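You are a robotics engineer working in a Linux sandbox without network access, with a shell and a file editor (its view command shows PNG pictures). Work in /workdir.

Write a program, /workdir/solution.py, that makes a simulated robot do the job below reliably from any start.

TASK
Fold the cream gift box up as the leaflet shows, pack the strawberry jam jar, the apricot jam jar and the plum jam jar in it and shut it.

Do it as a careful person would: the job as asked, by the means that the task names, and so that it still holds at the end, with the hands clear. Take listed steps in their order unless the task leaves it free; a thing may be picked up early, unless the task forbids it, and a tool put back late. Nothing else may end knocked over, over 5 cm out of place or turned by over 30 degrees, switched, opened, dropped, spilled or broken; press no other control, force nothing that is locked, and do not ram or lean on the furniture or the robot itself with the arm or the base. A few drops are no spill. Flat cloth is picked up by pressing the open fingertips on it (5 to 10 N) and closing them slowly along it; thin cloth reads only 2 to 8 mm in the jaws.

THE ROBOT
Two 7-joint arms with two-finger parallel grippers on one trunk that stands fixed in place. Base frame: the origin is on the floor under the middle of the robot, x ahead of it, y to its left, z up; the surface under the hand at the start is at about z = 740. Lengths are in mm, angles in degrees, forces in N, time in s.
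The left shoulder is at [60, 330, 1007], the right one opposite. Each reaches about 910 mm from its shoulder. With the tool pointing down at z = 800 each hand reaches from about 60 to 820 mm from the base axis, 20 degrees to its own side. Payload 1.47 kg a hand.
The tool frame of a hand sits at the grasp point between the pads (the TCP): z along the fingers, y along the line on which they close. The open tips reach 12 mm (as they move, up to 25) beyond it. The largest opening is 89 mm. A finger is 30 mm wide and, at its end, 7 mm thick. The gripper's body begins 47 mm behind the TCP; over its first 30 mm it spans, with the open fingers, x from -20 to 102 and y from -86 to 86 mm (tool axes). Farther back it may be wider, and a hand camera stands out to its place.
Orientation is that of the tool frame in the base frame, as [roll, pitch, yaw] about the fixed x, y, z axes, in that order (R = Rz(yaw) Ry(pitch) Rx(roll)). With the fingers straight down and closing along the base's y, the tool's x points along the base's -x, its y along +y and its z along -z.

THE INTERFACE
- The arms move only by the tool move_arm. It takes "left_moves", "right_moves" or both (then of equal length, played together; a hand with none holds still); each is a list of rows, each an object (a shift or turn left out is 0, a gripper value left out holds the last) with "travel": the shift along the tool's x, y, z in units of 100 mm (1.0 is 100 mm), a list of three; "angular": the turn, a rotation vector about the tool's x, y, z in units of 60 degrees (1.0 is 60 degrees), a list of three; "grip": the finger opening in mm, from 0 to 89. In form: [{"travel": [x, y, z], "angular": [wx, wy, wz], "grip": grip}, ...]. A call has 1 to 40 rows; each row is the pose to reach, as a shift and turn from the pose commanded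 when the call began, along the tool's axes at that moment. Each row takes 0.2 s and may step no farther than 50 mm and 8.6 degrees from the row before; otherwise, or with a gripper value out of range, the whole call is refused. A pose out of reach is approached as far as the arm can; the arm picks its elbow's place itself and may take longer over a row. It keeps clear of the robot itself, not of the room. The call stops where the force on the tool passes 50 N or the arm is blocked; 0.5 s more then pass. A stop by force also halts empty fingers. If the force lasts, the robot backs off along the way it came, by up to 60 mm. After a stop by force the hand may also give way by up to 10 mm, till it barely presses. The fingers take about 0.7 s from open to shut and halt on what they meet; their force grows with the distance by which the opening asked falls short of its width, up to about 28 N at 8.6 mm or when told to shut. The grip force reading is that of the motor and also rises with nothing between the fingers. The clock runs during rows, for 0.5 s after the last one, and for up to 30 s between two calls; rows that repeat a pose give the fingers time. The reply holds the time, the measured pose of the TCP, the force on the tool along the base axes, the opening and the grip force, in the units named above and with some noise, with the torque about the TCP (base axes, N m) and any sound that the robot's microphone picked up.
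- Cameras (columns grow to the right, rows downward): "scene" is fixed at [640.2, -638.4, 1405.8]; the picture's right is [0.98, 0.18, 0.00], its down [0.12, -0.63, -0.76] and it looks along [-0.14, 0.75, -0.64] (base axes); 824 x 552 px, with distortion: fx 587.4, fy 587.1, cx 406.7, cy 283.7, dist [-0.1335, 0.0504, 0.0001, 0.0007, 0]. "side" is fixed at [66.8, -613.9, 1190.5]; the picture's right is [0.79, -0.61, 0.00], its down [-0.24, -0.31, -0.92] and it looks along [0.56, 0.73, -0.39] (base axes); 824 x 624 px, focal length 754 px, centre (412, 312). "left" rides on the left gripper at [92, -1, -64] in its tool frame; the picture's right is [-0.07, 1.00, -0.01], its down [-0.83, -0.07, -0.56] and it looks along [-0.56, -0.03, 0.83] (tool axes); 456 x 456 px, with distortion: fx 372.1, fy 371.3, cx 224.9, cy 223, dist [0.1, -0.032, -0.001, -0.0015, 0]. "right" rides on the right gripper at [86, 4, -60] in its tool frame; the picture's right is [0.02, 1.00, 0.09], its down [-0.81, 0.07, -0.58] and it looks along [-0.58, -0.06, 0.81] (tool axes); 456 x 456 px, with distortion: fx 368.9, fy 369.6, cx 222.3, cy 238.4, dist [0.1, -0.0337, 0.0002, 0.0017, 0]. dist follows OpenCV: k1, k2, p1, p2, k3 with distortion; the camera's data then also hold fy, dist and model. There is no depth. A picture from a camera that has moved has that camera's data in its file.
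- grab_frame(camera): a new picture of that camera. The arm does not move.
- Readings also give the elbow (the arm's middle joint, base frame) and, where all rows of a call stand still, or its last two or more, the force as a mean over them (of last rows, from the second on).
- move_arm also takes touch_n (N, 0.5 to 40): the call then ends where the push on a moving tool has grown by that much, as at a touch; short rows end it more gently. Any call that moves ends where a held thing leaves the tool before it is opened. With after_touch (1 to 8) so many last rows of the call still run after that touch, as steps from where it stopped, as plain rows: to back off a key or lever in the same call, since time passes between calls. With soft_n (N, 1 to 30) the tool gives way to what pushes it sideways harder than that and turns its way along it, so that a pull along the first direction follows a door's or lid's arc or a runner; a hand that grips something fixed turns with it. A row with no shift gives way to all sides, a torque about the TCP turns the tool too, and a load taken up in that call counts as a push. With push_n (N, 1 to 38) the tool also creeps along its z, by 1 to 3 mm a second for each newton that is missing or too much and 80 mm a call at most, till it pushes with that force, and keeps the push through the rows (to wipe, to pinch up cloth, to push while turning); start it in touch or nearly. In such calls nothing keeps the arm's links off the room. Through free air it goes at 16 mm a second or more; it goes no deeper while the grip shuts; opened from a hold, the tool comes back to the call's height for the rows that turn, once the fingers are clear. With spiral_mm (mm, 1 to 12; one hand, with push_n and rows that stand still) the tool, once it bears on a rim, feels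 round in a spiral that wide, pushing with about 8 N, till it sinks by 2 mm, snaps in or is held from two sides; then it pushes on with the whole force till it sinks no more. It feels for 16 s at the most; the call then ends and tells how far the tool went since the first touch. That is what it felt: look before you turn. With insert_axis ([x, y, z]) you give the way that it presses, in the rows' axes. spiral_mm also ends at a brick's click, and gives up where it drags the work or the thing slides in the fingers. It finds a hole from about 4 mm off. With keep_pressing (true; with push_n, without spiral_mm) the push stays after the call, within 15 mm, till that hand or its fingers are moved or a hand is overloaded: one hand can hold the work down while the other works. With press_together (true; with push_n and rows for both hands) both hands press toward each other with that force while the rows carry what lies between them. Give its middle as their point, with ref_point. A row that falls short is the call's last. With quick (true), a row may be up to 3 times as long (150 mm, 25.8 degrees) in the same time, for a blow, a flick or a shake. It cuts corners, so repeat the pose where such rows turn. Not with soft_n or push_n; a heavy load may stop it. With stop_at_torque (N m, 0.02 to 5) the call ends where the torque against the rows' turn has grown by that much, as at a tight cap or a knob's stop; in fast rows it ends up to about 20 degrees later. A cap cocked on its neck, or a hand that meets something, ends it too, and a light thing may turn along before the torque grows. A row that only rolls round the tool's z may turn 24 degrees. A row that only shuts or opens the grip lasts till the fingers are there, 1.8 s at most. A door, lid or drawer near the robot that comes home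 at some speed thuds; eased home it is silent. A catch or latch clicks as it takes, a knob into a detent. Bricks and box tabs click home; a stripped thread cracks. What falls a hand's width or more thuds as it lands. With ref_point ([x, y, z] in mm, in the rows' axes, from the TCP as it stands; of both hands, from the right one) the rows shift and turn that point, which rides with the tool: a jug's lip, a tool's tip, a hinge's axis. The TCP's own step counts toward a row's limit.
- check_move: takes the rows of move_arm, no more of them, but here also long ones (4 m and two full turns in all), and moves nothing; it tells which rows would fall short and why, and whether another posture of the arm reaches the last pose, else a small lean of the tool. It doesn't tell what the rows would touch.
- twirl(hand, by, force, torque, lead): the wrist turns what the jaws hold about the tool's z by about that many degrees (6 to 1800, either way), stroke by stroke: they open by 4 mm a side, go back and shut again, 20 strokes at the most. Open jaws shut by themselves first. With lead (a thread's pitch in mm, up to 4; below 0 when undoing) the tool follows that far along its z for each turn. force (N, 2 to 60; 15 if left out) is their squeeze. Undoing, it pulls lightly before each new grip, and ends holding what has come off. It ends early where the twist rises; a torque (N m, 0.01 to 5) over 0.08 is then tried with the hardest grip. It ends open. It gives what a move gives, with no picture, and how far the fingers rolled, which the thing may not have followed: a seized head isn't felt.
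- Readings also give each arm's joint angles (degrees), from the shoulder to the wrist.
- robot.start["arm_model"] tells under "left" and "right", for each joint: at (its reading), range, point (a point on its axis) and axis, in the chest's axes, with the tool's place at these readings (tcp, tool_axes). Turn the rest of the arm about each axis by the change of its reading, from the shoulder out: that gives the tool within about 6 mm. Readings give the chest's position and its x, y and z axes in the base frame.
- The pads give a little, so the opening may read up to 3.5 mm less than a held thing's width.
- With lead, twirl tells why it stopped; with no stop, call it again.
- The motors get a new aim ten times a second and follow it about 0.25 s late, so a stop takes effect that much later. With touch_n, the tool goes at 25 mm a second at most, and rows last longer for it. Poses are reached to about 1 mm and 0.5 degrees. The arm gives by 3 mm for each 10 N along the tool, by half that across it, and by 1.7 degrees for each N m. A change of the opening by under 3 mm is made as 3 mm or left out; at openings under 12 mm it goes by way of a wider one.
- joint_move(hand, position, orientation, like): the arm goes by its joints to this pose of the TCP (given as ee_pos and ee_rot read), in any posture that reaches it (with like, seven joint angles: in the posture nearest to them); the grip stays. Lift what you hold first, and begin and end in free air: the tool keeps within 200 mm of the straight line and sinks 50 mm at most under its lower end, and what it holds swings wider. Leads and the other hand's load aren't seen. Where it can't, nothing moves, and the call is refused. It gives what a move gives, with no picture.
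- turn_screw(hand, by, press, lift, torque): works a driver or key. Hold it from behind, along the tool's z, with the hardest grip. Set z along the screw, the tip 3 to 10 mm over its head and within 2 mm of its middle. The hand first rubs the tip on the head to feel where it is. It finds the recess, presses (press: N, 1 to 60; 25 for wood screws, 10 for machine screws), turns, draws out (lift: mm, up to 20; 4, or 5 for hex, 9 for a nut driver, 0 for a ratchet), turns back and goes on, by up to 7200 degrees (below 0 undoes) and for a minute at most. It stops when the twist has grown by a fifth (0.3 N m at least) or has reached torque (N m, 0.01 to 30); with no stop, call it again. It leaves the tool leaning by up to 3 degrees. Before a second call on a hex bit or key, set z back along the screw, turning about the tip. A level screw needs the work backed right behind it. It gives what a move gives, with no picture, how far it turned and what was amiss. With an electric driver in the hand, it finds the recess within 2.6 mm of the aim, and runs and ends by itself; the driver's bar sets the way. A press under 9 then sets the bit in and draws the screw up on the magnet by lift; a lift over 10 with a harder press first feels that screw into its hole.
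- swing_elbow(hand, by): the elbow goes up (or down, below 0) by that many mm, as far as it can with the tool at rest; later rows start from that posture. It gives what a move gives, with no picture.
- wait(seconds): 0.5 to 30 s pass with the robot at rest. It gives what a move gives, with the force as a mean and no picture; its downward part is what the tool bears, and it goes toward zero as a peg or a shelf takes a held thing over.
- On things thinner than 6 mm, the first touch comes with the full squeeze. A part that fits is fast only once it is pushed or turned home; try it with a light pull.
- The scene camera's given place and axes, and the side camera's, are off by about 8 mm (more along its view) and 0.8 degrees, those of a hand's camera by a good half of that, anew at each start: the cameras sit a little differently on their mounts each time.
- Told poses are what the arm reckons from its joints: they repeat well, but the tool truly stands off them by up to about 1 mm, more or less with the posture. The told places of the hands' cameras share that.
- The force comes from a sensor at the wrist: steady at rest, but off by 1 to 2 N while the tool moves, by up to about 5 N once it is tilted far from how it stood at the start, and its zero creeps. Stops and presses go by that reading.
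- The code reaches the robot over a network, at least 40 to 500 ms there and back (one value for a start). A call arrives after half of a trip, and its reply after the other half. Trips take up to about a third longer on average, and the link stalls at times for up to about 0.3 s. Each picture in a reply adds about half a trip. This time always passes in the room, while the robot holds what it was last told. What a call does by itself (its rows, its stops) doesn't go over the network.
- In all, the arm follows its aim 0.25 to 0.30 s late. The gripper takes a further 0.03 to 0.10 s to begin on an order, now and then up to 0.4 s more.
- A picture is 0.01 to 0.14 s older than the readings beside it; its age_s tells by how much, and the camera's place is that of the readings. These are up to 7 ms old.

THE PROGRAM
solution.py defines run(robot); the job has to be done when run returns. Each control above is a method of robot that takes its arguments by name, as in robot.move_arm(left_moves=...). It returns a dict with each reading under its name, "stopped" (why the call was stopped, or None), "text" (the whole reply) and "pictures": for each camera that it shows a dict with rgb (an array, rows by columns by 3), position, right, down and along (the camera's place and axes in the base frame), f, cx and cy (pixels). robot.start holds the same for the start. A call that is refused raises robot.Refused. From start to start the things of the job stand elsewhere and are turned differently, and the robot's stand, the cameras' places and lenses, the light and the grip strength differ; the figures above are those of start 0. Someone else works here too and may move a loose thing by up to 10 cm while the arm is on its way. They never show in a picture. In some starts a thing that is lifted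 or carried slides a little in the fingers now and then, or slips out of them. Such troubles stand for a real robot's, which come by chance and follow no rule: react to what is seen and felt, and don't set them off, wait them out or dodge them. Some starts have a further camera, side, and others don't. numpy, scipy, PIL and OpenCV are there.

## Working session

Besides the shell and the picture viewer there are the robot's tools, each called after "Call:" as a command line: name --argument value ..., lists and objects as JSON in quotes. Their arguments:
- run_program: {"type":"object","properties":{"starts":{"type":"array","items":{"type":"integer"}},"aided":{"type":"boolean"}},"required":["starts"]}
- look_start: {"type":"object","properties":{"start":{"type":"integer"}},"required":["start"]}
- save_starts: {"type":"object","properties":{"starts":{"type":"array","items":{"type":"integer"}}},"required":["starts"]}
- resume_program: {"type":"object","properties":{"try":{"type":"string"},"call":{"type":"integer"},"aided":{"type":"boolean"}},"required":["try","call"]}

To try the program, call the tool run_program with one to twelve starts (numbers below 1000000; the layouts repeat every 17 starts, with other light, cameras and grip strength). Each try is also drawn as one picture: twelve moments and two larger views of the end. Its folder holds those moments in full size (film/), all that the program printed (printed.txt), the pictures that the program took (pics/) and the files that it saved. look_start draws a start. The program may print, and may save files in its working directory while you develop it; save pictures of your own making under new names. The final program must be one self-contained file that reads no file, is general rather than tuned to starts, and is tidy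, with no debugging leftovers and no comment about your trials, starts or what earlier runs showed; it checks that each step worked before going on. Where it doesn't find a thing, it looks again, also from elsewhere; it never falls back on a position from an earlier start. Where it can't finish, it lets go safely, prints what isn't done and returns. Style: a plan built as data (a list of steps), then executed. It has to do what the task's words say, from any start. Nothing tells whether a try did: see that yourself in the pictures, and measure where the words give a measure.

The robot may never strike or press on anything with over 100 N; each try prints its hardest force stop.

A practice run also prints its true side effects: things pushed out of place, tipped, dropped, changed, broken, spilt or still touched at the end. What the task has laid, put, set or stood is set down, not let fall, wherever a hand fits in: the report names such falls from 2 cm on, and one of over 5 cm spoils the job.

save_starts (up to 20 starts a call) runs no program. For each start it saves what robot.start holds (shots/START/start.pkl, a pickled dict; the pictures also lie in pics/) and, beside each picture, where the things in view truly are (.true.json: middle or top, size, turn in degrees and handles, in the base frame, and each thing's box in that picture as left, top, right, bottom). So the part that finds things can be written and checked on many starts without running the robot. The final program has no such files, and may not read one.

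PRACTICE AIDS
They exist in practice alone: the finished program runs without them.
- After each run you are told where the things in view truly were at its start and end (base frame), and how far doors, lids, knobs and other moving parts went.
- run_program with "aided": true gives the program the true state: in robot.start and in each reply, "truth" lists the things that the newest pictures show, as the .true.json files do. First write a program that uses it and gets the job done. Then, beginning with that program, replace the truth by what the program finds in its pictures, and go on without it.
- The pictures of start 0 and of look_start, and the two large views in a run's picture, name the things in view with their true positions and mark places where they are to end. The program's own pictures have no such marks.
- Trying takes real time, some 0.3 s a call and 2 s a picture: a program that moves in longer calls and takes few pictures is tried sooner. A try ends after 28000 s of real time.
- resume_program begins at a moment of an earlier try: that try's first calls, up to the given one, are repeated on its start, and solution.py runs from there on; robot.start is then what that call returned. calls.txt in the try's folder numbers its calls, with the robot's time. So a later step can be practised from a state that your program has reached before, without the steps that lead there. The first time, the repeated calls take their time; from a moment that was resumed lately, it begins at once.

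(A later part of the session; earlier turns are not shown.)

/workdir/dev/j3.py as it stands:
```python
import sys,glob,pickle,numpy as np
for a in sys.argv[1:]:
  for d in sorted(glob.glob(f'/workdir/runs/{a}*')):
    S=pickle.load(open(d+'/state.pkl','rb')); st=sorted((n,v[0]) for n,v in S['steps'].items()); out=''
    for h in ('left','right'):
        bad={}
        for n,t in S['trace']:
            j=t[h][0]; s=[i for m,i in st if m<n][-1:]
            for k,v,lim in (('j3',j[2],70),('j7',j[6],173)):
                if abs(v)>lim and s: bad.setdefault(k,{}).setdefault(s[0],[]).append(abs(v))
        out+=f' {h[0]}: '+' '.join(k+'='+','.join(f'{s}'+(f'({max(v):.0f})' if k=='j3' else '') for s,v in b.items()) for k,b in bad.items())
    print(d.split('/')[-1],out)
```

Call:
run_program --starts '[0,9,11,12,16,10,5,14]' --aided true

```text
start 0: the program ran to its end; ended at 1017 s after 614 calls; force stops 0; side effects: none; picture: runs/069_start0/film.png
truly, at the start (base frame, mm): cream gift box middle [449.0, -71.0, 742.0], turned -92.0 degrees; strawberry jam jar middle [682.0, 112.0, 760.0], turned -90.0 degrees; cream gift box inside top [453.0, -71.0, 743.0], turned -92.0 degrees; apricot jam jar middle [536.0, 233.0, 760.0], turned -123.0 degrees; plum jam jar middle [613.0, 230.0, 760.0], turned 74.0 degrees; cream gift box right outer wall middle [444.0, -194.0, 742.0], turned to -0.0 degrees (shut 90.0, open 0.0); cream gift box right wall top middle [443.0, -226.0, 742.0], turned to 0.0 degrees (shut 90.0, open 0.0); cream gift box right front ear middle [360.0, -183.0, 742.0], turned to -0.0 degrees (shut 90.0, open 0.0); cream gift box right back ear middle [528.0, -189.0, 742.0], turned to 0.0 degrees (shut 90.0, open 0.0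); cream gift box front wall middle [364.0, -68.0, 742.0], turned to 0.0 degrees (shut 90.0, open 0.0); cream gift box back wall middle [534.0, -75.0, 742.0], turned to -0.0 degrees (shut 90.0, open 0.0); cream gift box right inner wall middle [441.0, -258.0, 742.0], turned to 0.0 degrees (shut 90.0, open 0.0); cream gift box right lid wing middle [615.0, -181.0, 742.0], turned to 0.0 degrees (shut 90.0, open 0.0); cream gift box lid middle [618.0, -78.0, 742.0], turned to -0.0 degrees (shut 90.0, open 0.0); cream gift box left outer wall middle [454.0, 51.0, 742.0], turned to -0.0 degrees (shut 90.0, open 0.0); cream gift box left front ear middle [369.0, 47.0, 742.0], turned to -0.0 degrees (shut 90.0, open 0.0)
truly, at the end (base frame, mm): cream gift box middle [456.0, -22.0, 742.0], turned -88.0 degrees; cream gift box right wall top middle [458.0, -112.0, 799.0], turned to 92.8 degrees (shut 90.0, open 0.0); cream gift box right front ear middle [426.0, -113.0, 770.0], turned to 89.5 degrees (shut 90.0, open 0.0); cream gift box right lid wing middle [458.0, -104.0, 777.0], turned to 90.3 degrees (shut 90.0, open 0.0); cream gift box right outer wall middle [459.0, -115.0, 771.0], turned to 89.5 degrees (shut 90.0, open 0.0); cream gift box right inner wall middle [458.0, -108.0, 771.0], turned to 86.5 degrees (shut 90.0, open 0.0); cream gift box lid middle [456.0, -22.0, 798.0], turned to 90.3 degrees (shut 90.0, open 0.0); cream gift box left wall top middle [453.0, 68.0, 800.0], turned to 88.7 degrees (shut 90.0, open 0.0); cream gift box tuck flap middle [402.0, -24.0, 771.0], turned to 89.3 degrees (shut 90.0, open 0.0); cream gift box front wall middle [399.0, -24.0, 770.0], turned to 89.1 degrees (shut 90.0, open 0.0); cream gift box left outer wall middle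 [453.0, 72.0, 771.0], turned to 89.5 degrees (shut 90.0, open 0.0); cream gift box left lid wing middle [453.0, 60.0, 777.0], turned to 89.7 degrees (shut 90.0, open 0.0); cream gift box left inner wall middle [453.0, 64.0, 771.0], turned to 90.6 degrees (shut 90.0, open 0.0); cream gift box back wall middle [512.0, -20.0, 771.0], turned to 91.3 degrees (shut 90.0, open 0.0); mixer handle middle [375.0, -390.0, 756.0], turned 42.0 degrees; new cartridge middle [516.0, -448.0, 779.0], turned -57.0 degrees
truly, parts that move: cream gift box right outer wall turns from 90 (shut) to 0 (open) degrees: -0 at the start, -0 to 90.4 on the way, 89.5 at the end; cream gift box right wall top turns from 90 (shut) to 0 (open) degrees: 0 at the start, 0 to 99.2 on the way, 92.8 at the end; cream gift box right front ear turns from 90 (shut) to 0 (open) degrees: -0 at the start, -75.4 to 158.9 on the way, 89.5 at the end; cream gift box right back ear turns from 90 (shut) to 0 (open) degrees: 0 at the start, -78.8 to 156.2 on the way, 89.5 at the end; cream gift box front wall turns from 90 (shut) to 0 (open) degrees: 0 at the start, 0 to 161.9 on the way, 89.1 at the end; cream gift box back wall turns from 90 (shut) to 0 (open) degrees: -0 at the start, -0 to 163.2 on the way, 91.3 at the end; cream gift box right inner wall turns from 90 (shut) to 0 (open) degrees: 0 at the start, 0 to 108.9 on the way, 86.5 at the end; cream gift box right lid wing turns from 90 (shut) to 0 (open) degrees: 0 at the start, -1.9 to 170.8 on the way, 90.3 at the end

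start 9: the program ran to its end; ended at 1216 s after 775 calls; force stops 0; side effects: none; picture: runs/069_start9/film.png
truly, at the start (base frame, mm): cream gift box middle [494.0, -34.0, 744.0], turned 180.0 degrees; strawberry jam jar middle [441.0, 321.0, 761.0], turned -42.0 degrees; cream gift box inside top [494.0, -38.0, 745.0], turned 180.0 degrees; apricot jam jar middle [552.0, 341.0, 761.0], turned -18.0 degrees; plum jam jar middle [361.0, 333.0, 761.0], turned -52.0 degrees; cream gift box front wall middle [494.0, 51.0, 744.0], turned to 0.0 degrees (shut 90.0, open 0.0); cream gift box right outer wall middle [371.0, -33.0, 744.0], turned to -0.0 degrees (shut 90.0, open 0.0); cream gift box right front ear middle [379.0, 51.0, 744.0], turned to 0.0 degrees (shut 90.0, open 0.0); cream gift box back wall middle [493.0, -120.0, 744.0], turned to 0.0 degrees (shut 90.0, open 0.0); cream gift box right wall top middle [339.0, -33.0, 744.0], turned to -0.0 degrees (shut 90.0, open 0.0); cream gift box right back ear middle [378.0, -118.0, 744.0], turned to -0.0 degrees (shut 90.0, open 0.0); cream gift box left front ear middle [609.0, 49.0, 744.0], turned to 0.0 degrees (shut 90.0, open 0.0); cream gift box left outer wall middle [616.0, -35.0, 744.0], turned to -0.0 degrees (shut 90.0, open 0.0); cream gift box right inner wall middle [307.0, -33.0, 744.0], turned to -0.0 degrees (shut 90.0, open 0.0); cream gift box left back ear middle [608.0, -119.0, 744.0], turned to -0.0 degrees (shut 90.0, open 0.0); cream gift box left wall top middle [648.0, -36.0, 744.0], turned to 0.0 degrees (shut 90.0, open 0.0)
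truly, at the end (base frame, mm): cream gift box middle [501.0, -16.0, 744.0], turned -100.0 degrees; strawberry jam jar middle [490.0, 24.0, 764.0], turned -152.0 degrees; cream gift box inside top [505.0, -17.0, 745.0], turned -100.0 degrees; apricot jam jar middle [529.0, -21.0, 764.0], turned -72.0 degrees; plum jam jar middle [479.0, -47.0, 764.0], turned 126.0 degrees; cream gift box tuck flap middle [447.0, -6.0, 879.0], turned to 1.2 degrees (shut 90.0, open 0.0); cream gift box right lid wing middle [484.0, -96.0, 817.0], turned to 90.3 degrees (shut 90.0, open 0.0); cream gift box right wall top middle [485.0, -105.0, 802.0], turned to 92.6 degrees (shut 90.0, open 0.0); cream gift box right front ear middle [454.0, -99.0, 772.0], turned to 89.5 degrees (shut 90.0, open 0.0); cream gift box lid middle [511.0, -18.0, 833.0], turned to 53.7 degrees (shut 90.0, open 0.0); cream gift box right outer wall middle [485.0, -108.0, 773.0], turned to 89.5 degrees (shut 90.0, open 0.0); cream gift box right inner wall middle [486.0, -101.0, 773.0], turned to 86.7 degrees (shut 90.0, open 0.0); cream gift box left lid wing middle [513.0, 63.0, 817.0], turned to 95.0 degrees (shut 90.0, open 0.0); cream gift box left wall top middle [517.0, 73.0, 802.0], turned to 90.4 degrees (shut 90.0, open 0.0); cream gift box front wall middle [446.0, -6.0, 773.0], turned to 89.6 degrees (shut 90.0, open 0.0); cream gift box left outer wall middle [518.0, 76.0, 773.0], turned to 89.5 degrees (shut 90.0, open 0.0)
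truly, parts that move: cream gift box front wall turns from 90 (shut) to 0 (open) degrees: 0 at the start, 0 to 162.1 on the way, 89.6 at the end; cream gift box right outer wall turns from 90 (shut) to 0 (open) degrees: -0 at the start, -1.4 to 90.4 on the way, 89.5 at the end; cream gift box right front ear turns from 90 (shut) to 0 (open) degrees: 0 at the start, -76.3 to 160.7 on the way, 89.5 at the end; cream gift box back wall turns from 90 (shut) to 0 (open) degrees: 0 at the start, 0 to 163.2 on the way, 91.2 at the end; cream gift box right wall top turns from 90 (shut) to 0 (open) degrees: -0 at the start, -0 to 99.2 on the way, 92.6 at the end; cream gift box right back ear turns from 90 (shut) to 0 (open) degrees: -0 at the start, -78.8 to 157.1 on the way, 89.5 at the end; cream gift box left front ear turns from 90 (shut) to 0 (open) degrees: 0 at the start, -76.3 to 159.8 on the way, 89.5 at the end; cream gift box left outer wall turns from 90 (shut) to 0 (open) degrees: -0 at the start, -0 to 90.4 on the way, 89.5 at the end

start 11: the program ran to its end; ended at 1073 s after 783 calls; force stops 1, the hardest at 50 N; side effects: none; picture: runs/069_start11/film.png
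truly, at the start (base frame, mm): cream gift box middle [464.0, -59.0, 748.0], turned -70.0 degrees; strawberry jam jar middle [569.0, 200.0, 767.0], turned 38.0 degrees; cream gift box inside top [468.0, -58.0, 749.0], turned -70.0 degrees; apricot jam jar middle [447.0, 229.0, 767.0], turned 104.0 degrees; plum jam jar middle [472.0, 292.0, 767.0], turned -53.0 degrees; cream gift box front wall middle [384.0, -88.0, 748.0], turned to 0.0 degrees (shut 90.0, open 0.0); cream gift box right outer wall middle [505.0, -174.0, 748.0], turned to -0.0 degrees (shut 90.0, open 0.0); cream gift box right front ear middle [424.0, -196.0, 748.0], turned to -0.0 degrees (shut 90.0, open 0.0); cream gift box right wall top middle [516.0, -205.0, 748.0], turned to 0.0 degrees (shut 90.0, open 0.0); cream gift box back wall middle [545.0, -30.0, 748.0], turned to -0.0 degrees (shut 90.0, open 0.0); cream gift box right back ear middle [582.0, -139.0, 748.0], turned to 0.0 degrees (shut 90.0, open 0.0); cream gift box right inner wall middle [527.0, -235.0, 748.0], turned to 0.0 degrees (shut 90.0, open 0.0); cream gift box left front ear middle [346.0, 20.0, 748.0], turned to -0.0 degrees (shut 90.0, open 0.0); cream gift box left outer wall middle [422.0, 56.0, 748.0], turned to -0.0 degrees (shut 90.0, open 0.0); cream gift box left back ear middle [504.0, 77.0, 748.0], turned to 0.0 degrees (shut 90.0, open 0.0); cream gift box left wall top middle [411.0, 86.0, 748.0], turned to 0.0 degrees (shut 90.0, open 0.0)
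truly, at the end (base frame, mm): cream gift box middle [468.0, -43.0, 748.0], turned -85.0 degrees; cream gift box left lid wing middle [458.0, 38.0, 822.0], turned to 88.9 degrees (shut 90.0, open 0.0); cream gift box left wall top middle [459.0, 46.0, 806.0], turned to 91.5 degrees (shut 90.0, open 0.0); cream gift box left outer wall middle [459.0, 50.0, 777.0], turned to 89.5 degrees (shut 90.0, open 0.0); cream gift box left inner wall middle [459.0, 43.0, 777.0], turned to 87.8 degrees (shut 90.0, open 0.0); cream gift box lid middle [479.0, -42.0, 839.0], turned to 52.1 degrees (shut 90.0, open 0.0); cream gift box back wall middle [523.0, -38.0, 777.0], turned to 91.3 degrees (shut 90.0, open 0.0); cream gift box tuck flap middle [410.0, -49.0, 867.0], turned to 46.5 degrees (shut 90.0, open 0.0); cream gift box front wall middle [412.0, -49.0, 777.0], turned to 90.7 degrees (shut 90.0, open 0.0); cream gift box right lid wing middle [473.0, -125.0, 822.0], turned to 89.9 degrees (shut 90.0, open 0.0); cream gift box right wall top middle [476.0, -133.0, 806.0], turned to 90.9 degrees (shut 90.0, open 0.0); cream gift box right outer wall middle [477.0, -137.0, 777.0], turned to 89.5 degrees (shut 90.0, open 0.0); mixer handle middle [403.0, -406.0, 762.0], turned -15.0 degrees; thrust ring middle [487.0, -427.0, 751.0], turned -121.0 degrees; new cartridge middle [562.0, -422.0, 785.0], turned -75.0 degrees; cartridge middle [641.0, -483.0, 785.0], turned -72.0 degrees
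truly, parts that move: cream gift box front wall turns from 90 (shut) to 0 (open) degrees: 0 at the start, 0 to 162.2 on the way, 90.7 at the end; cream gift box right outer wall turns from 90 (shut) to 0 (open) degrees: -0 at the start, -0 to 90.4 on the way, 89.5 at the end; cream gift box right front ear turns from 90 (shut) to 0 (open) degrees: -0 at the start, -76.7 to 159.2 on the way, 89.5 at the end; cream gift box right wall top turns from 90 (shut) to 0 (open) degrees: 0 at the start, 0 to 99.1 on the way, 90.9 at the end; cream gift box back wall turns from 90 (shut) to 0 (open) degrees: -0 at the start, -0 to 163.2 on the way, 91.3 at the end; cream gift box right back ear turns from 90 (shut) to 0 (open) degrees: 0 at the start, -78.8 to 156 on the way, 89.5 at the end; cream gift box right inner wall turns from 90 (shut) to 0 (open) degrees: 0 at the start, 0 to 108.5 on the way, 88.4 at the end; cream gift box left front ear turns from 90 (shut) to 0 (open) degrees: -0 at the start, -76.7 to 162.7 on the way, 89.5 at the end

start 12: the program ran to its end; ended at 1279 s after 701 calls; force stops 0; side effects: none; picture: runs/069_start12/film.png
truly, at the start (base frame, mm): cream gift box middle [526.0, 30.0, 741.0], turned -177.0 degrees; strawberry jam jar middle [663.0, 321.0, 758.0], turned 140.0 degrees; cream gift box inside top [526.0, 26.0, 742.0], turned -177.0 degrees; apricot jam jar middle [402.0, 418.0, 758.0], turned -166.0 degrees; plum jam jar middle [537.0, 278.0, 758.0], turned 30.0 degrees; cream gift box right back ear middle [416.0, -60.0, 741.0], turned to 0.0 degrees (shut 90.0, open 0.0); cream gift box back wall middle [531.0, -56.0, 741.0], turned to -0.0 degrees (shut 90.0, open 0.0); cream gift box right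 lid wing middle [432.0, -146.0, 741.0], turned to 0.0 degrees (shut 90.0, open 0.0); cream gift box right outer wall middle [404.0, 23.0, 741.0], turned to -0.0 degrees (shut 90.0, open 0.0); cream gift box lid middle [535.0, -139.0, 741.0], turned to -0.0 degrees (shut 90.0, open 0.0); cream gift box right wall top middle [371.0, 21.0, 741.0], turned to -0.0 degrees (shut 90.0, open 0.0); cream gift box right inner wall middle [340.0, 20.0, 741.0], turned to -0.0 degrees (shut 90.0, open 0.0); cream gift box tuck flap middle [540.0, -219.0, 741.0], turned to -0.0 degrees (shut 90.0, open 0.0); cream gift box right front ear middle [407.0, 108.0, 741.0], turned to -0.0 degrees (shut 90.0, open 0.0); cream gift box left back ear middle [645.0, -48.0, 741.0], turned to 0.0 degrees (shut 90.0, open 0.0); cream gift box front wall middle [521.0, 115.0, 741.0], turned to 0.0 degrees (shut 90.0, open 0.0)
truly, at the end (base frame, mm): cream gift box middle [497.0, -10.0, 741.0], turned -90.0 degrees; strawberry jam jar middle [479.0, -43.0, 761.0], turned 96.0 degrees; cream gift box inside top [501.0, -10.0, 742.0], turned -90.0 degrees; apricot jam jar middle [476.0, 30.0, 761.0], turned 63.0 degrees; plum jam jar middle [519.0, -6.0, 761.0], turned -9.0 degrees; cream gift box tuck flap middle [495.0, -10.0, 921.0], turned to 1.0 degrees (shut 90.0, open 0.0); cream gift box right lid wing middle [509.0, -91.0, 840.0], turned to 91.1 degrees (shut 90.0, open 0.0); cream gift box front wall middle [440.0, -9.0, 769.0], turned to 89.5 degrees (shut 90.0, open 0.0); cream gift box right wall top middle [496.0, -100.0, 799.0], turned to 89.3 degrees (shut 90.0, open 0.0); cream gift box lid middle [529.0, -10.0, 848.0], turned to 24.2 degrees (shut 90.0, open 0.0); cream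 gift box right inner wall middle [496.0, -96.0, 770.0], turned to 90.0 degrees (shut 90.0, open 0.0); cream gift box right outer wall middle [496.0, -103.0, 770.0], turned to 89.5 degrees (shut 90.0, open 0.0); cream gift box left lid wing middle [510.0, 72.0, 840.0], turned to 90.9 degrees (shut 90.0, open 0.0); cream gift box left wall top middle [497.0, 81.0, 799.0], turned to 87.9 degrees (shut 90.0, open 0.0); cream gift box left inner wall middle [497.0, 77.0, 770.0], turned to 91.4 degrees (shut 90.0, open 0.0); cream gift box left outer wall middle [497.0, 84.0, 770.0], turned to 89.5 degrees (shut 90.0, open 0.0)
truly, parts that move: cream gift box right back ear turns from 90 (shut) to 0 (open) degrees: 0 at the start, -78.8 to 156.3 on the way, 89.5 at the end; cream gift box back wall turns from 90 (shut) to 0 (open) degrees: -0 at the start, -0 to 162.9 on the way, 90.7 at the end; cream gift box right lid wing turns from 90 (shut) to 0 (open) degrees: 0 at the start, -0.7 to 171.9 on the way, 91.1 at the end; cream gift box right outer wall turns from 90 (shut) to 0 (open) degrees: -0 at the start, -1.5 to 90.4 on the way, 89.5 at the end; cream gift box lid turns from 90 (shut) to 0 (open) degrees: -0 at the start, -1.5 to 53.1 on the way, 24.2 at the end; cream gift box right wall top turns from 90 (shut) to 0 (open) degrees: -0 at the start, -0 to 98.8 on the way, 89.3 at the end; cream gift box right inner wall turns from 90 (shut) to 0 (open) degrees: -0 at the start, -0 to 110 on the way, 90 at the end; cream gift box tuck flap turns from 90 (shut) to 0 (open) degrees: -0 at the start, -0 to 6.6 on the way, 1 at the end

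start 16: the program ran to its end; ended at 861 s after 647 calls; force stops 0; side effects: none; picture: runs/069_start16/film.png
truly, at the start (base frame, mm): cream gift box middle [521.0, -44.0, 732.0], turned -96.0 degrees; strawberry jam jar middle [699.0, 169.0, 751.0], turned -131.0 degrees; cream gift box inside top [525.0, -44.0, 733.0], turned -96.0 degrees; apricot jam jar middle [599.0, 285.0, 751.0], turned 122.0 degrees; plum jam jar middle [518.0, 259.0, 751.0], turned -104.0 degrees; cream gift box right front ear middle [424.0, -148.0, 732.0], turned to -0.0 degrees (shut 90.0, open 0.0); cream gift box right outer wall middle [507.0, -165.0, 732.0], turned to -0.0 degrees (shut 90.0, open 0.0); cream gift box front wall middle [436.0, -34.0, 732.0], turned to 0.0 degrees (shut 90.0, open 0.0); cream gift box right wall top middle [503.0, -198.0, 732.0], turned to 0.0 degrees (shut 90.0, open 0.0); cream gift box right inner wall middle [500.0, -229.0, 732.0], turned to 0.0 degrees (shut 90.0, open 0.0); cream gift box right back ear middle [592.0, -167.0, 732.0], turned to 0.0 degrees (shut 90.0, open 0.0); cream gift box back wall middle [606.0, -53.0, 732.0], turned to -0.0 degrees (shut 90.0, open 0.0); cream gift box left inner wall middle [542.0, 142.0, 732.0], turned to 0.0 degrees (shut 90.0, open 0.0); cream gift box left front ear middle [450.0, 80.0, 732.0], turned to -0.0 degrees (shut 90.0, open 0.0); mixer handle middle [438.0, -356.0, 746.0], turned 5.0 degrees; cream gift box left outer wall middle [535.0, 78.0, 732.0], turned to -0.0 degrees (shut 90.0, open 0.0)
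truly, at the end (base frame, mm): cream gift box middle [447.0, 29.0, 732.0], turned -88.0 degrees; cream gift box right wall top middle [451.0, -62.0, 790.0], turned to 91.4 degrees (shut 90.0, open 0.0); cream gift box right front ear middle [419.0, -63.0, 760.0], turned to 89.5 degrees (shut 90.0, open 0.0); cream gift box right lid wing middle [451.0, -53.0, 767.0], turned to 90.0 degrees (shut 90.0, open 0.0); cream gift box right outer wall middle [451.0, -65.0, 761.0], turned to 89.5 degrees (shut 90.0, open 0.0); cream gift box right inner wall middle [451.0, -58.0, 761.0], turned to 87.9 degrees (shut 90.0, open 0.0); cream gift box lid middle [448.0, 29.0, 788.0], turned to 90.1 degrees (shut 90.0, open 0.0); cream gift box left wall top middle [444.0, 119.0, 790.0], turned to 89.1 degrees (shut 90.0, open 0.0); cream gift box tuck flap middle [394.0, 26.0, 762.0], turned to 89.5 degrees (shut 90.0, open 0.0); cream gift box front wall middle [391.0, 26.0, 760.0], turned to 89.2 degrees (shut 90.0, open 0.0); cream gift box left outer wall middle [443.0, 122.0, 761.0], turned to 89.5 degrees (shut 90.0, open 0.0); cream gift box left lid wing middle [444.0, 111.0, 767.0], turned to 88.9 degrees (shut 90.0, open 0.0); cream gift box left inner wall middle [444.0, 115.0, 761.0], turned to 90.2 degrees (shut 90.0, open 0.0); cream gift box back wall middle [503.0, 31.0, 761.0], turned to 91.1 degrees (shut 90.0, open 0.0); mixer handle middle [438.0, -356.0, 746.0], turned 5.0 degrees; thrust ring middle [518.0, -415.0, 735.0], turned -139.0 degrees
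truly, parts that move: cream gift box right front ear turns from 90 (shut) to 0 (open) degrees: -0 at the start, -76.5 to 160 on the way, 89.5 at the end; cream gift box right outer wall turns from 90 (shut) to 0 (open) degrees: -0 at the start, -0 to 90.4 on the way, 89.5 at the end; cream gift box front wall turns from 90 (shut) to 0 (open) degrees: 0 at the start, 0 to 162.2 on the way, 89.2 at the end; cream gift box right wall top turns from 90 (shut) to 0 (open) degrees: 0 at the start, 0 to 99.2 on the way, 91.4 at the end; cream gift box right inner wall turns from 90 (shut) to 0 (open) degrees: 0 at the start, 0 to 108.9 on the way, 87.9 at the end; cream gift box right back ear turns from 90 (shut) to 0 (open) degrees: 0 at the start, -78.8 to 156 on the way, 89.5 at the end; cream gift box back wall turns from 90 (shut) to 0 (open) degrees: -0 at the start, -0 to 163.1 on the way, 91.1 at the end; cream gift box left inner wall turns from 90 (shut) to 0 (open) degrees: 0 at the start, 0 to 110.6 on the way, 90.2 at the end

start 10: the program ran to its end; ended at 1217 s after 803 calls; force stops 0; side effects: none; picture: runs/069_start10/film.png
truly, at the start (base frame, mm): cream gift box middle [574.0, -215.0, 740.0], turned -130.0 degrees; strawberry jam jar middle [760.0, -7.0, 757.0], turned 33.0 degrees; cream gift box inside top [577.0, -217.0, 741.0], turned -130.0 degrees; apricot jam jar middle [723.0, 61.0, 757.0], turned -89.0 degrees; plum jam jar middle [851.0, 70.0, 757.0], turned -149.0 degrees; cream gift box right front ear middle [436.0, -249.0, 740.0], turned to -0.0 degrees (shut 90.0, open 0.0); cream gift box right outer wall middle [496.0, -309.0, 740.0], turned to 0.1 degrees (shut 90.0, open 0.0); cream gift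 box right wall top middle [475.0, -334.0, 740.0], turned to 0.0 degrees (shut 90.0, open 0.0); cream gift box right inner wall middle [455.0, -358.0, 740.0], turned to 0.0 degrees (shut 90.0, open 0.0); cream gift box front wall middle [508.0, -160.0, 740.0], turned to 0.0 degrees (shut 90.0, open 0.0); cream gift box left front ear middle [582.0, -72.0, 740.0], turned to 0.0 degrees (shut 90.0, open 0.0); mixer handle middle [320.0, -456.0, 754.0], turned -40.0 degrees; cream gift box right back ear middle [565.0, -357.0, 740.0], turned to -0.0 degrees (shut 90.0, open 0.0); thrust ring middle [400.0, -460.0, 743.0], turned -145.0 degrees; cream gift box back wall middle [640.0, -269.0, 740.0], turned to -0.0 degrees (shut 90.0, open 0.0); cartridge middle [497.0, -499.0, 777.0], turned -140.0 degrees
truly, at the end (base frame, mm): cream gift box middle [632.0, -210.0, 740.0], turned -69.0 degrees; strawberry jam jar middle [649.0, -158.0, 760.0], turned 12.0 degrees; cream gift box inside top [636.0, -209.0, 741.0], turned -69.0 degrees; apricot jam jar middle [665.0, -200.0, 760.0], turned -100.0 degrees; plum jam jar middle [683.0, -246.0, 760.0], turned -90.0 degrees; cream gift box left lid wing middle [600.0, -134.0, 814.0], turned to 88.2 degrees (shut 90.0, open 0.0); cream gift box left back ear middle [628.0, -115.0, 767.0], turned to 89.5 degrees (shut 90.0, open 0.0); cream gift box left wall top middle [599.0, -126.0, 798.0], turned to 86.1 degrees (shut 90.0, open 0.0); cream gift box left inner wall middle [601.0, -130.0, 770.0], turned to 93.2 degrees (shut 90.0, open 0.0); cream gift box left outer wall middle [598.0, -123.0, 769.0], turned to 89.5 degrees (shut 90.0, open 0.0); cream gift box lid middle [642.0, -206.0, 831.0], turned to 51.6 degrees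 (shut 90.0, open 0.0); cream gift box back wall middle [684.0, -190.0, 769.0], turned to 91.3 degrees (shut 90.0, open 0.0); cream gift box left front ear middle [570.0, -138.0, 767.0], turned to 89.5 degrees (shut 90.0, open 0.0); cream gift box tuck flap middle [579.0, -231.0, 858.0], turned to 50.0 degrees (shut 90.0, open 0.0); cream gift box front wall middle [580.0, -231.0, 768.0], turned to 90.7 degrees (shut 90.0, open 0.0); cream gift box right lid wing middle [659.0, -284.0, 815.0], turned to 98.2 degrees (shut 90.0, open 0.0)
truly, parts that move: cream gift box right front ear turns from 90 (shut) to 0 (open) degrees: -0 at the start, -75.3 to 159.5 on the way, 89.5 at the end; cream gift box right outer wall turns from 90 (shut) to 0 (open) degrees: 0.1 at the start, -0 to 90.4 on the way, 89.5 at the end; cream gift box right wall top turns from 90 (shut) to 0 (open) degrees: 0 at the start, 0 to 98.8 on the way, 90.5 at the end; cream gift box right inner wall turns from 90 (shut) to 0 (open) degrees: 0 at the start, 0 to 109.2 on the way, 88.8 at the end; cream gift box front wall turns from 90 (shut) to 0 (open) degrees: 0 at the start, 0 to 161.8 on the way, 90.7 at the end; cream gift box left front ear turns from 90 (shut) to 0 (open) degrees: 0 at the start, -75.3 to 161.2 on the way, 89.5 at the end; cream gift box right back ear turns from 90 (shut) to 0 (open) degrees: -0 at the start, -78.8 to 155.3 on the way, 89.5 at the end; cream gift box back wall turns from 90 (shut) to 0 (open) degrees: -0 at the start, -0 to 162.9 on the way, 91.3 at the end

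start 5: the program ran to its end; ended at 1120 s after 720 calls; force stops 0; side effects: none; picture: runs/069_start5/film.png
truly, at the start (base frame, mm): cream gift box middle [412.0, 33.0, 745.0], turned -90.0 degrees; strawberry jam jar middle [427.0, 409.0, 763.0], turned -43.0 degrees; cream gift box inside top [416.0, 33.0, 746.0], turned -90.0 degrees; apricot jam jar middle [534.0, 313.0, 763.0], turned -121.0 degrees; plum jam jar middle [614.0, 370.0, 763.0], turned 37.0 degrees; cream gift box right outer wall middle [412.0, -90.0, 745.0], turned to -0.0 degrees (shut 90.0, open 0.0); cream gift box right front ear middle [327.0, -82.0, 745.0], turned to -0.0 degrees (shut 90.0, open 0.0); cream gift box front wall middle [327.0, 33.0, 745.0], turned to 0.0 degrees (shut 90.0, open 0.0); cream gift box right wall top middle [411.0, -122.0, 745.0], turned to 0.0 degrees (shut 90.0, open 0.0); cream gift box right back ear middle [496.0, -83.0, 745.0], turned to 0.0 degrees (shut 90.0, open 0.0); cream gift box back wall middle [498.0, 32.0, 745.0], turned to -0.0 degrees (shut 90.0, open 0.0); cream gift box right inner wall middle [411.0, -154.0, 745.0], turned to 0.0 degrees (shut 90.0, open 0.0); cream gift box left outer wall middle [413.0, 155.0, 745.0], turned to -0.0 degrees (shut 90.0, open 0.0); cream gift box left front ear middle [329.0, 148.0, 745.0], turned to -0.0 degrees (shut 90.0, open 0.0); cream gift box right lid wing middle [582.0, -71.0, 745.0], turned to 0.0 degrees (shut 90.0, open 0.0); cream gift box lid middle [582.0, 32.0, 745.0], turned to -0.0 degrees (shut 90.0, open 0.0)
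truly, at the end (base frame, mm): cream gift box middle [411.0, 102.0, 745.0], turned -94.0 degrees; cream gift box left wall top middle [418.0, 192.0, 803.0], turned to 92.0 degrees (shut 90.0, open 0.0); cream gift box right wall top middle [404.0, 12.0, 803.0], turned to 90.2 degrees (shut 90.0, open 0.0); cream gift box left outer wall middle [418.0, 195.0, 774.0], turned to 89.5 degrees (shut 90.0, open 0.0); cream gift box left lid wing middle [417.0, 184.0, 779.0], turned to 89.4 degrees (shut 90.0, open 0.0); cream gift box left inner wall middle [417.0, 188.0, 774.0], turned to 87.3 degrees (shut 90.0, open 0.0); cream gift box right outer wall middle [404.0, 9.0, 774.0], turned to 89.5 degrees (shut 90.0, open 0.0); cream gift box right lid wing middle [405.0, 21.0, 779.0], turned to 90.7 degrees (shut 90.0, open 0.0); cream gift box right inner wall middle [405.0, 16.0, 774.0], turned to 89.1 degrees (shut 90.0, open 0.0); cream gift box lid middle [411.0, 102.0, 801.0], turned to 91.0 degrees (shut 90.0, open 0.0); cream gift box back wall middle [467.0, 98.0, 774.0], turned to 91.2 degrees (shut 90.0, open 0.0); cream gift box tuck flap middle [357.0, 106.0, 773.0], turned to 88.5 degrees (shut 90.0, open 0.0); cream gift box front wall middle [354.0, 106.0, 773.0], turned to 89.2 degrees (shut 90.0, open 0.0); thrust ring middle [420.0, -295.0, 748.0], turned -104.0 degrees; mixer handle middle [348.0, -378.0, 761.0], turned -3.0 degrees; cartridge middle [577.0, -289.0, 782.0], turned -110.0 degrees
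truly, parts that move: cream gift box right outer wall turns from 90 (shut) to 0 (open) degrees: -0 at the start, -0 to 90.4 on the way, 89.5 at the end; cream gift box right front ear turns from 90 (shut) to 0 (open) degrees: -0 at the start, -76.4 to 158.5 on the way, 89.5 at the end; cream gift box front wall turns from 90 (shut) to 0 (open) degrees: 0 at the start, 0 to 162.1 on the way, 89.2 at the end; cream gift box right wall top turns from 90 (shut) to 0 (open) degrees: 0 at the start, 0 to 99.2 on the way, 90.2 at the end; cream gift box right back ear turns from 90 (shut) to 0 (open) degrees: 0 at the start, -78.8 to 155.4 on the way, 89.5 at the end; cream gift box back wall turns from 90 (shut) to 0 (open) degrees: -0 at the start, -0 to 163 on the way, 91.2 at the end; cream gift box right inner wall turns from 90 (shut) to 0 (open) degrees: 0 at the start, 0 to 109.9 on the way, 89.1 at the end; cream gift box left outer wall turns from 90 (shut) to 0 (open) degrees: -0 at the start, -0 to 90.4 on the way, 89.5 at the end

start 14: the program ran to its end; ended at 683 s after 412 calls; force stops 0; side effects: none; picture: runs/069_start14/film.png
truly, at the start (base frame, mm): cream gift box middle [606.0, -123.0, 739.0], turned -99.0 degrees; strawberry jam jar middle [602.0, 316.0, 755.0], turned -27.0 degrees; cream gift box inside top [609.0, -124.0, 740.0], turned -99.0 degrees; apricot jam jar middle [742.0, 116.0, 755.0], turned 26.0 degrees; plum jam jar middle [545.0, 191.0, 755.0], turned 169.0 degrees; cream gift box back wall middle [690.0, -137.0, 739.0], turned to -0.0 degrees (shut 90.0, open 0.0); cream gift box right outer wall middle [586.0, -244.0, 739.0], turned to 0.2 degrees (shut 90.0, open 0.0); cream gift box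 right back ear middle [670.0, -250.0, 739.0], turned to -0.0 degrees (shut 90.0, open 0.0); cream gift box right wall top middle [580.0, -276.0, 739.0], turned to 0.0 degrees (shut 90.0, open 0.0); cream gift box front wall middle [521.0, -109.0, 739.0], turned to 0.0 degrees (shut 90.0, open 0.0); cream gift box right front ear middle [504.0, -223.0, 739.0], turned to -0.0 degrees (shut 90.0, open 0.0); cream gift box right inner wall middle [575.0, -307.0, 739.0], turned to 0.0 degrees (shut 90.0, open 0.0); cream gift box lid middle [773.0, -150.0, 739.0], turned to 0.0 degrees (shut 90.0, open 0.0); cream gift box right lid wing middle [757.0, -252.0, 739.0], turned to 0.0 degrees (shut 90.0, open 0.0); cream gift box left back ear middle [707.0, -23.0, 739.0], turned to 0.0 degrees (shut 90.0, open 0.0); cream gift box left outer wall middle [625.0, -2.0, 739.0], turned to -0.0 degrees (shut 90.0, open 0.0)
truly, at the end (base frame, mm): cream gift box middle [514.0, 24.0, 739.0], turned -92.0 degrees; strawberry jam jar middle [602.0, 316.0, 755.0], turned -27.0 degrees; cream gift box inside top [518.0, 24.0, 740.0], turned -92.0 degrees; apricot jam jar middle [762.0, 153.0, 755.0], turned 29.0 degrees; plum jam jar middle [534.0, 371.0, 755.0], turned -170.0 degrees; cream gift box right lid wing middle [572.0, -81.0, 852.0], turned to -1.4 degrees (shut 90.0, open 0.0); cream gift box right inner wall middle [511.0, -87.0, 812.0], turned to 45.5 degrees (shut 90.0, open 0.0); cream gift box left wall top middle [517.0, 114.0, 797.0], turned to 91.0 degrees (shut 90.0, open 0.0); cream gift box left lid wing middle [577.0, 126.0, 852.0], turned to 0.0 degrees (shut 90.0, open 0.0); cream gift box lid middle [574.0, 23.0, 852.0], turned to -0.9 degrees (shut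 90.0, open 0.0); cream gift box right wall top middle [511.0, -106.0, 787.0], turned to 34.7 degrees (shut 90.0, open 0.0); cream gift box left inner wall middle [517.0, 111.0, 768.0], turned to 88.3 degrees (shut 90.0, open 0.0); cream gift box left outer wall middle [517.0, 118.0, 768.0], turned to 89.5 degrees (shut 90.0, open 0.0); cream gift box left front ear middle [485.0, 115.0, 767.0], turned to 89.5 degrees (shut 90.0, open 0.0); cream gift box tuck flap middle [577.0, 23.0, 932.0], turned to 1.0 degrees (shut 90.0, open 0.0); cream gift box left back ear middle [549.0, 113.0, 767.0], turned to 89.5 degrees (shut 90.0, open 0.0)
truly, parts that move: cream gift box back wall turns from 90 (shut) to 0 (open) degrees: -0 at the start, -0 to 163 on the way, 88.6 at the end; cream gift box right outer wall turns from 90 (shut) to 0 (open) degrees: 0.2 at the start, -0 to 90.3 on the way, 50.9 at the end; cream gift box right back ear turns from 90 (shut) to 0 (open) degrees: -0 at the start, -78.8 to 154.8 on the way, 85.4 at the end; cream gift box right wall top turns from 90 (shut) to 0 (open) degrees: 0 at the start, 0 to 99.2 on the way, 34.7 at the end; cream gift box front wall turns from 90 (shut) to 0 (open) degrees: 0 at the start, 0 to 162 on the way, 88.8 at the end; cream gift box right front ear turns from 90 (shut) to 0 (open) degrees: -0 at the start, -75.9 to 159.5 on the way, 85.7 at the end; cream gift box right inner wall turns from 90 (shut) to 0 (open) degrees: 0 at the start, 0 to 88.4 on the way, 45.5 at the end; cream gift box lid turns from 90 (shut) to 0 (open) degrees: 0 at the start, -1 to 11.5 on the way, -0.9 at the end
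```

```bash
cd /workdir && python3 dev/sm.py 069; python3 dev/j3.py 069
```

```text
== 069_start0
31 [525] t=866 bend the lid's wings
 loc 472 0.53 err[-0.7 -1.4 0.5 -0.1] llw=49(48) rlw=51(48)
36 [606] t=1004 take the hands away
The box is folded, packed and shut.
END
  elbow 354.0
== 069_start5
5 [165] t=230 bend the right back ear up
 SETBACK the right back ear stands at 8 degrees
7 [215] t=303 bend the right front ear up
 SETBACK the right front ear stands at 5 degrees
35 [680] t=1055 shut the lid
 loc 198 0.74 err[ 1.1 2.7 0.2 -1.1] l=81(91)
36 [708] t=1103 take the hands away
The box is folded, packed and shut.
END
  elbow 386.0
== 069_start9
23 [445] t=723 bend the right side up
 loc 262 0.78 err[-1.2 0.4 0.7 0.8] l=-10(-1) rwt=8(11)
25 [467] t=765 roll the right inner wall in
 loc 249 0.42 err[ 1.6 0.4 0.4 -0.4] row=90(90)
26 [489] t=816 let go of the left wall
 loc 189 0.55 err[-0.1 1. 0.7 -0.1]
27 [500] t=831 pack the first jar
 loc 180 0.54 err[-0.9 -0. 0.7 0.1]
28 [536] t=878 pack the second jar
 !! 553 stopped (left hand) the held thing left the tool
 SETBACK the jar slipped out of the fingers
 JAR moved [581. 419.] [485. 393.] [[486.0, 397.0], [483.0, 25.0], [581.0, 419.0]]
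31 [677] t=1054 bend the lid's wings
 loc 548 0.55 err[ 0.6 1.8 0.7 -0.3] llw=-9(48) rlw=51(47)
33 [725] t=1125 bend the tuck flap
 loc 765 0.29 err[-69.6 -0.6 0.7 -1.4] l=5(23) tf=59(1)
34 [738] t=1153 back the box
 loc 641 0.45 err[-0.3 0.3 0.7 -0.2] l=8(23) tf=52(1)
35 [746] t=1165 shut the lid
 loc 319 0.70 err[1.8 1.9 0.7 0.2] l=92(54) tf=83(1)
36 [767] t=1202 take the hands away
 loc 310 0.73 err[1.5 2.5 0.7 0.3] l=92(54) tf=83(1)
The box is folded, packed and shut.
END
  elbow 0
== 069_start10
32 [579] t=873 fold the lid's wings
 SETBACK the left lid wing stands at 53 degrees
32 [605] t=912 fold the lid's wings
 SETBACK the left lid wing stands at 76 degrees
34 [654] t=995 back the box
 loc 434 0.72 err[-2. 0.4 -0. 0.1]
35 [663] t=1006 shut the lid
 loc 350 0.82 err[ 2.3 -0.2 -0. 0.2] l=39(38)
 loc 536 0.85 err[ 2. 0. -0. 0.1] l=39(38)
 SETBACK the lid stands at 39 degrees
35 [702] t=1064 shut the lid
 SETBACK the lid stands at 54 degrees
35 [737] t=1115 shut the lid
 loc 358 0.88 err[ 2. 0.3 -0. 0.3] l=55(51)
 SETBACK the lid stands at 55 degrees
35 [772] t=1166 shut the lid
 SETBACK the lid stands at 55 degrees
Not done: shut the lid; take the hands away.
END
  elbow 409.1
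== 069_start11
11 [254] t=327 fold the front wall upright
 !! 265  in row 4 (right hand):  50 N ; the commanded pose is now the me
 SETBACK stopped in row 4 (right hand):  50 N 
35 [643] t=876 shut the lid
 SETBACK the lid stands at 47 degrees
35 [680] t=928 shut the lid
 SETBACK the lid stands at 53 degrees
35 [716] t=978 shut the lid
 SETBACK the lid stands at 54 degrees
35 [752] t=1026 shut the lid
 SETBACK the lid stands at 55 degrees
Not done: shut the lid; take the hands away.
END
  elbow 0
== 069_start12
5 [168] t=282 bend the right back ear up
 SETBACK the right back ear stands at 4 degrees
33 [636] t=1147 bend the tuck flap
 loc 650 0.29 err[-67.5 -0.7 -0.4 -1.9] l=7(24) tf=42(1)
34 [649] t=1177 back the box
 loc 526 0.27 err[-53.3 60.2 -0.4 -1.6] l=6(24) tf=44(1)
35 [657] t=1191 shut the lid
 loc 150 0.31 err[-51.8 69.6 -0.4 -2.9] l=90(24) tf=89(1)
36 [679] t=1234 take the hands away
 loc 214 0.30 err[-55. 74.7 -0.4 -2.1] l=66(24) tf=67(1)
 loc 278 0.33 err[-55.9 72. -0.4 -1.4] l=90(24) tf=64(1)
The box is folded, packed and shut.
END
  elbow 362.9
== 069_start14
11 [222] t=318 fold the front wall upright
 loc 756 0.77 err[0.5 0.1 1.2 0.3] fw=89(96) rfe=-50(-40)
13 [245] t=362 let go of the left side
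 loc 708 0.79 err[ 0.3 -0.3 1.2 0.4] fw=90(96) bw=83(83) rfe=-51(-40)
25 [370] t=588 roll the right inner wall in
 SETBACK the inner wall did not come down
 loc 539 0.69 err[ 0.6 -0.2 1.2 0.6] row=59 riw=65(46)
25 [383] t=617 roll the right inner wall in
 SETBACK the inner wall jammed
 loc 543 0.65 err[ 1.2 -0.2 1.2 0.4] row=65 riw=65(46)
25 [394] t=640 roll the right inner wall in
 SETBACK the inner wall jammed
 loc 541 0.64 err[ 1.2 -0.9 1.2 0.6] row=62 riw=65(45)
25 [405] t=663 roll the right inner wall in
 SETBACK the inner wall jammed
Not done: roll the right inner wall in; let go of the left wall; pack the first jar; pack the second jar; pack the third jar; turn the box into reach;
END
  elbow 0
== 069_start16
31 [543] t=723 bend the lid's wings
 loc 499 0.66 err[-0.8 0.6 0.4 0.1] llw=15(47) rlw=54(47)
36 [635] t=848 take the hands away
The box is folded, packed and shut.
END
  elbow 0
069_start0  l: j7=26 r: 
069_start10  l: j7=26 r: j7=8,35 j3=26(81),27(81),28(81),29(81),30(146),31(126),32(127),33(125),34(124),35(172)
069_start11  l:  r: j7=26,27,28,29,30,31
069_start12  l: j7=26 r: 
069_start14  l:  r: 
069_start16  l: j7=0,26 r: 
069_start5  l: j7=13,16 r: j3=32(101)
069_start9  l: j7=26 r: 
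```

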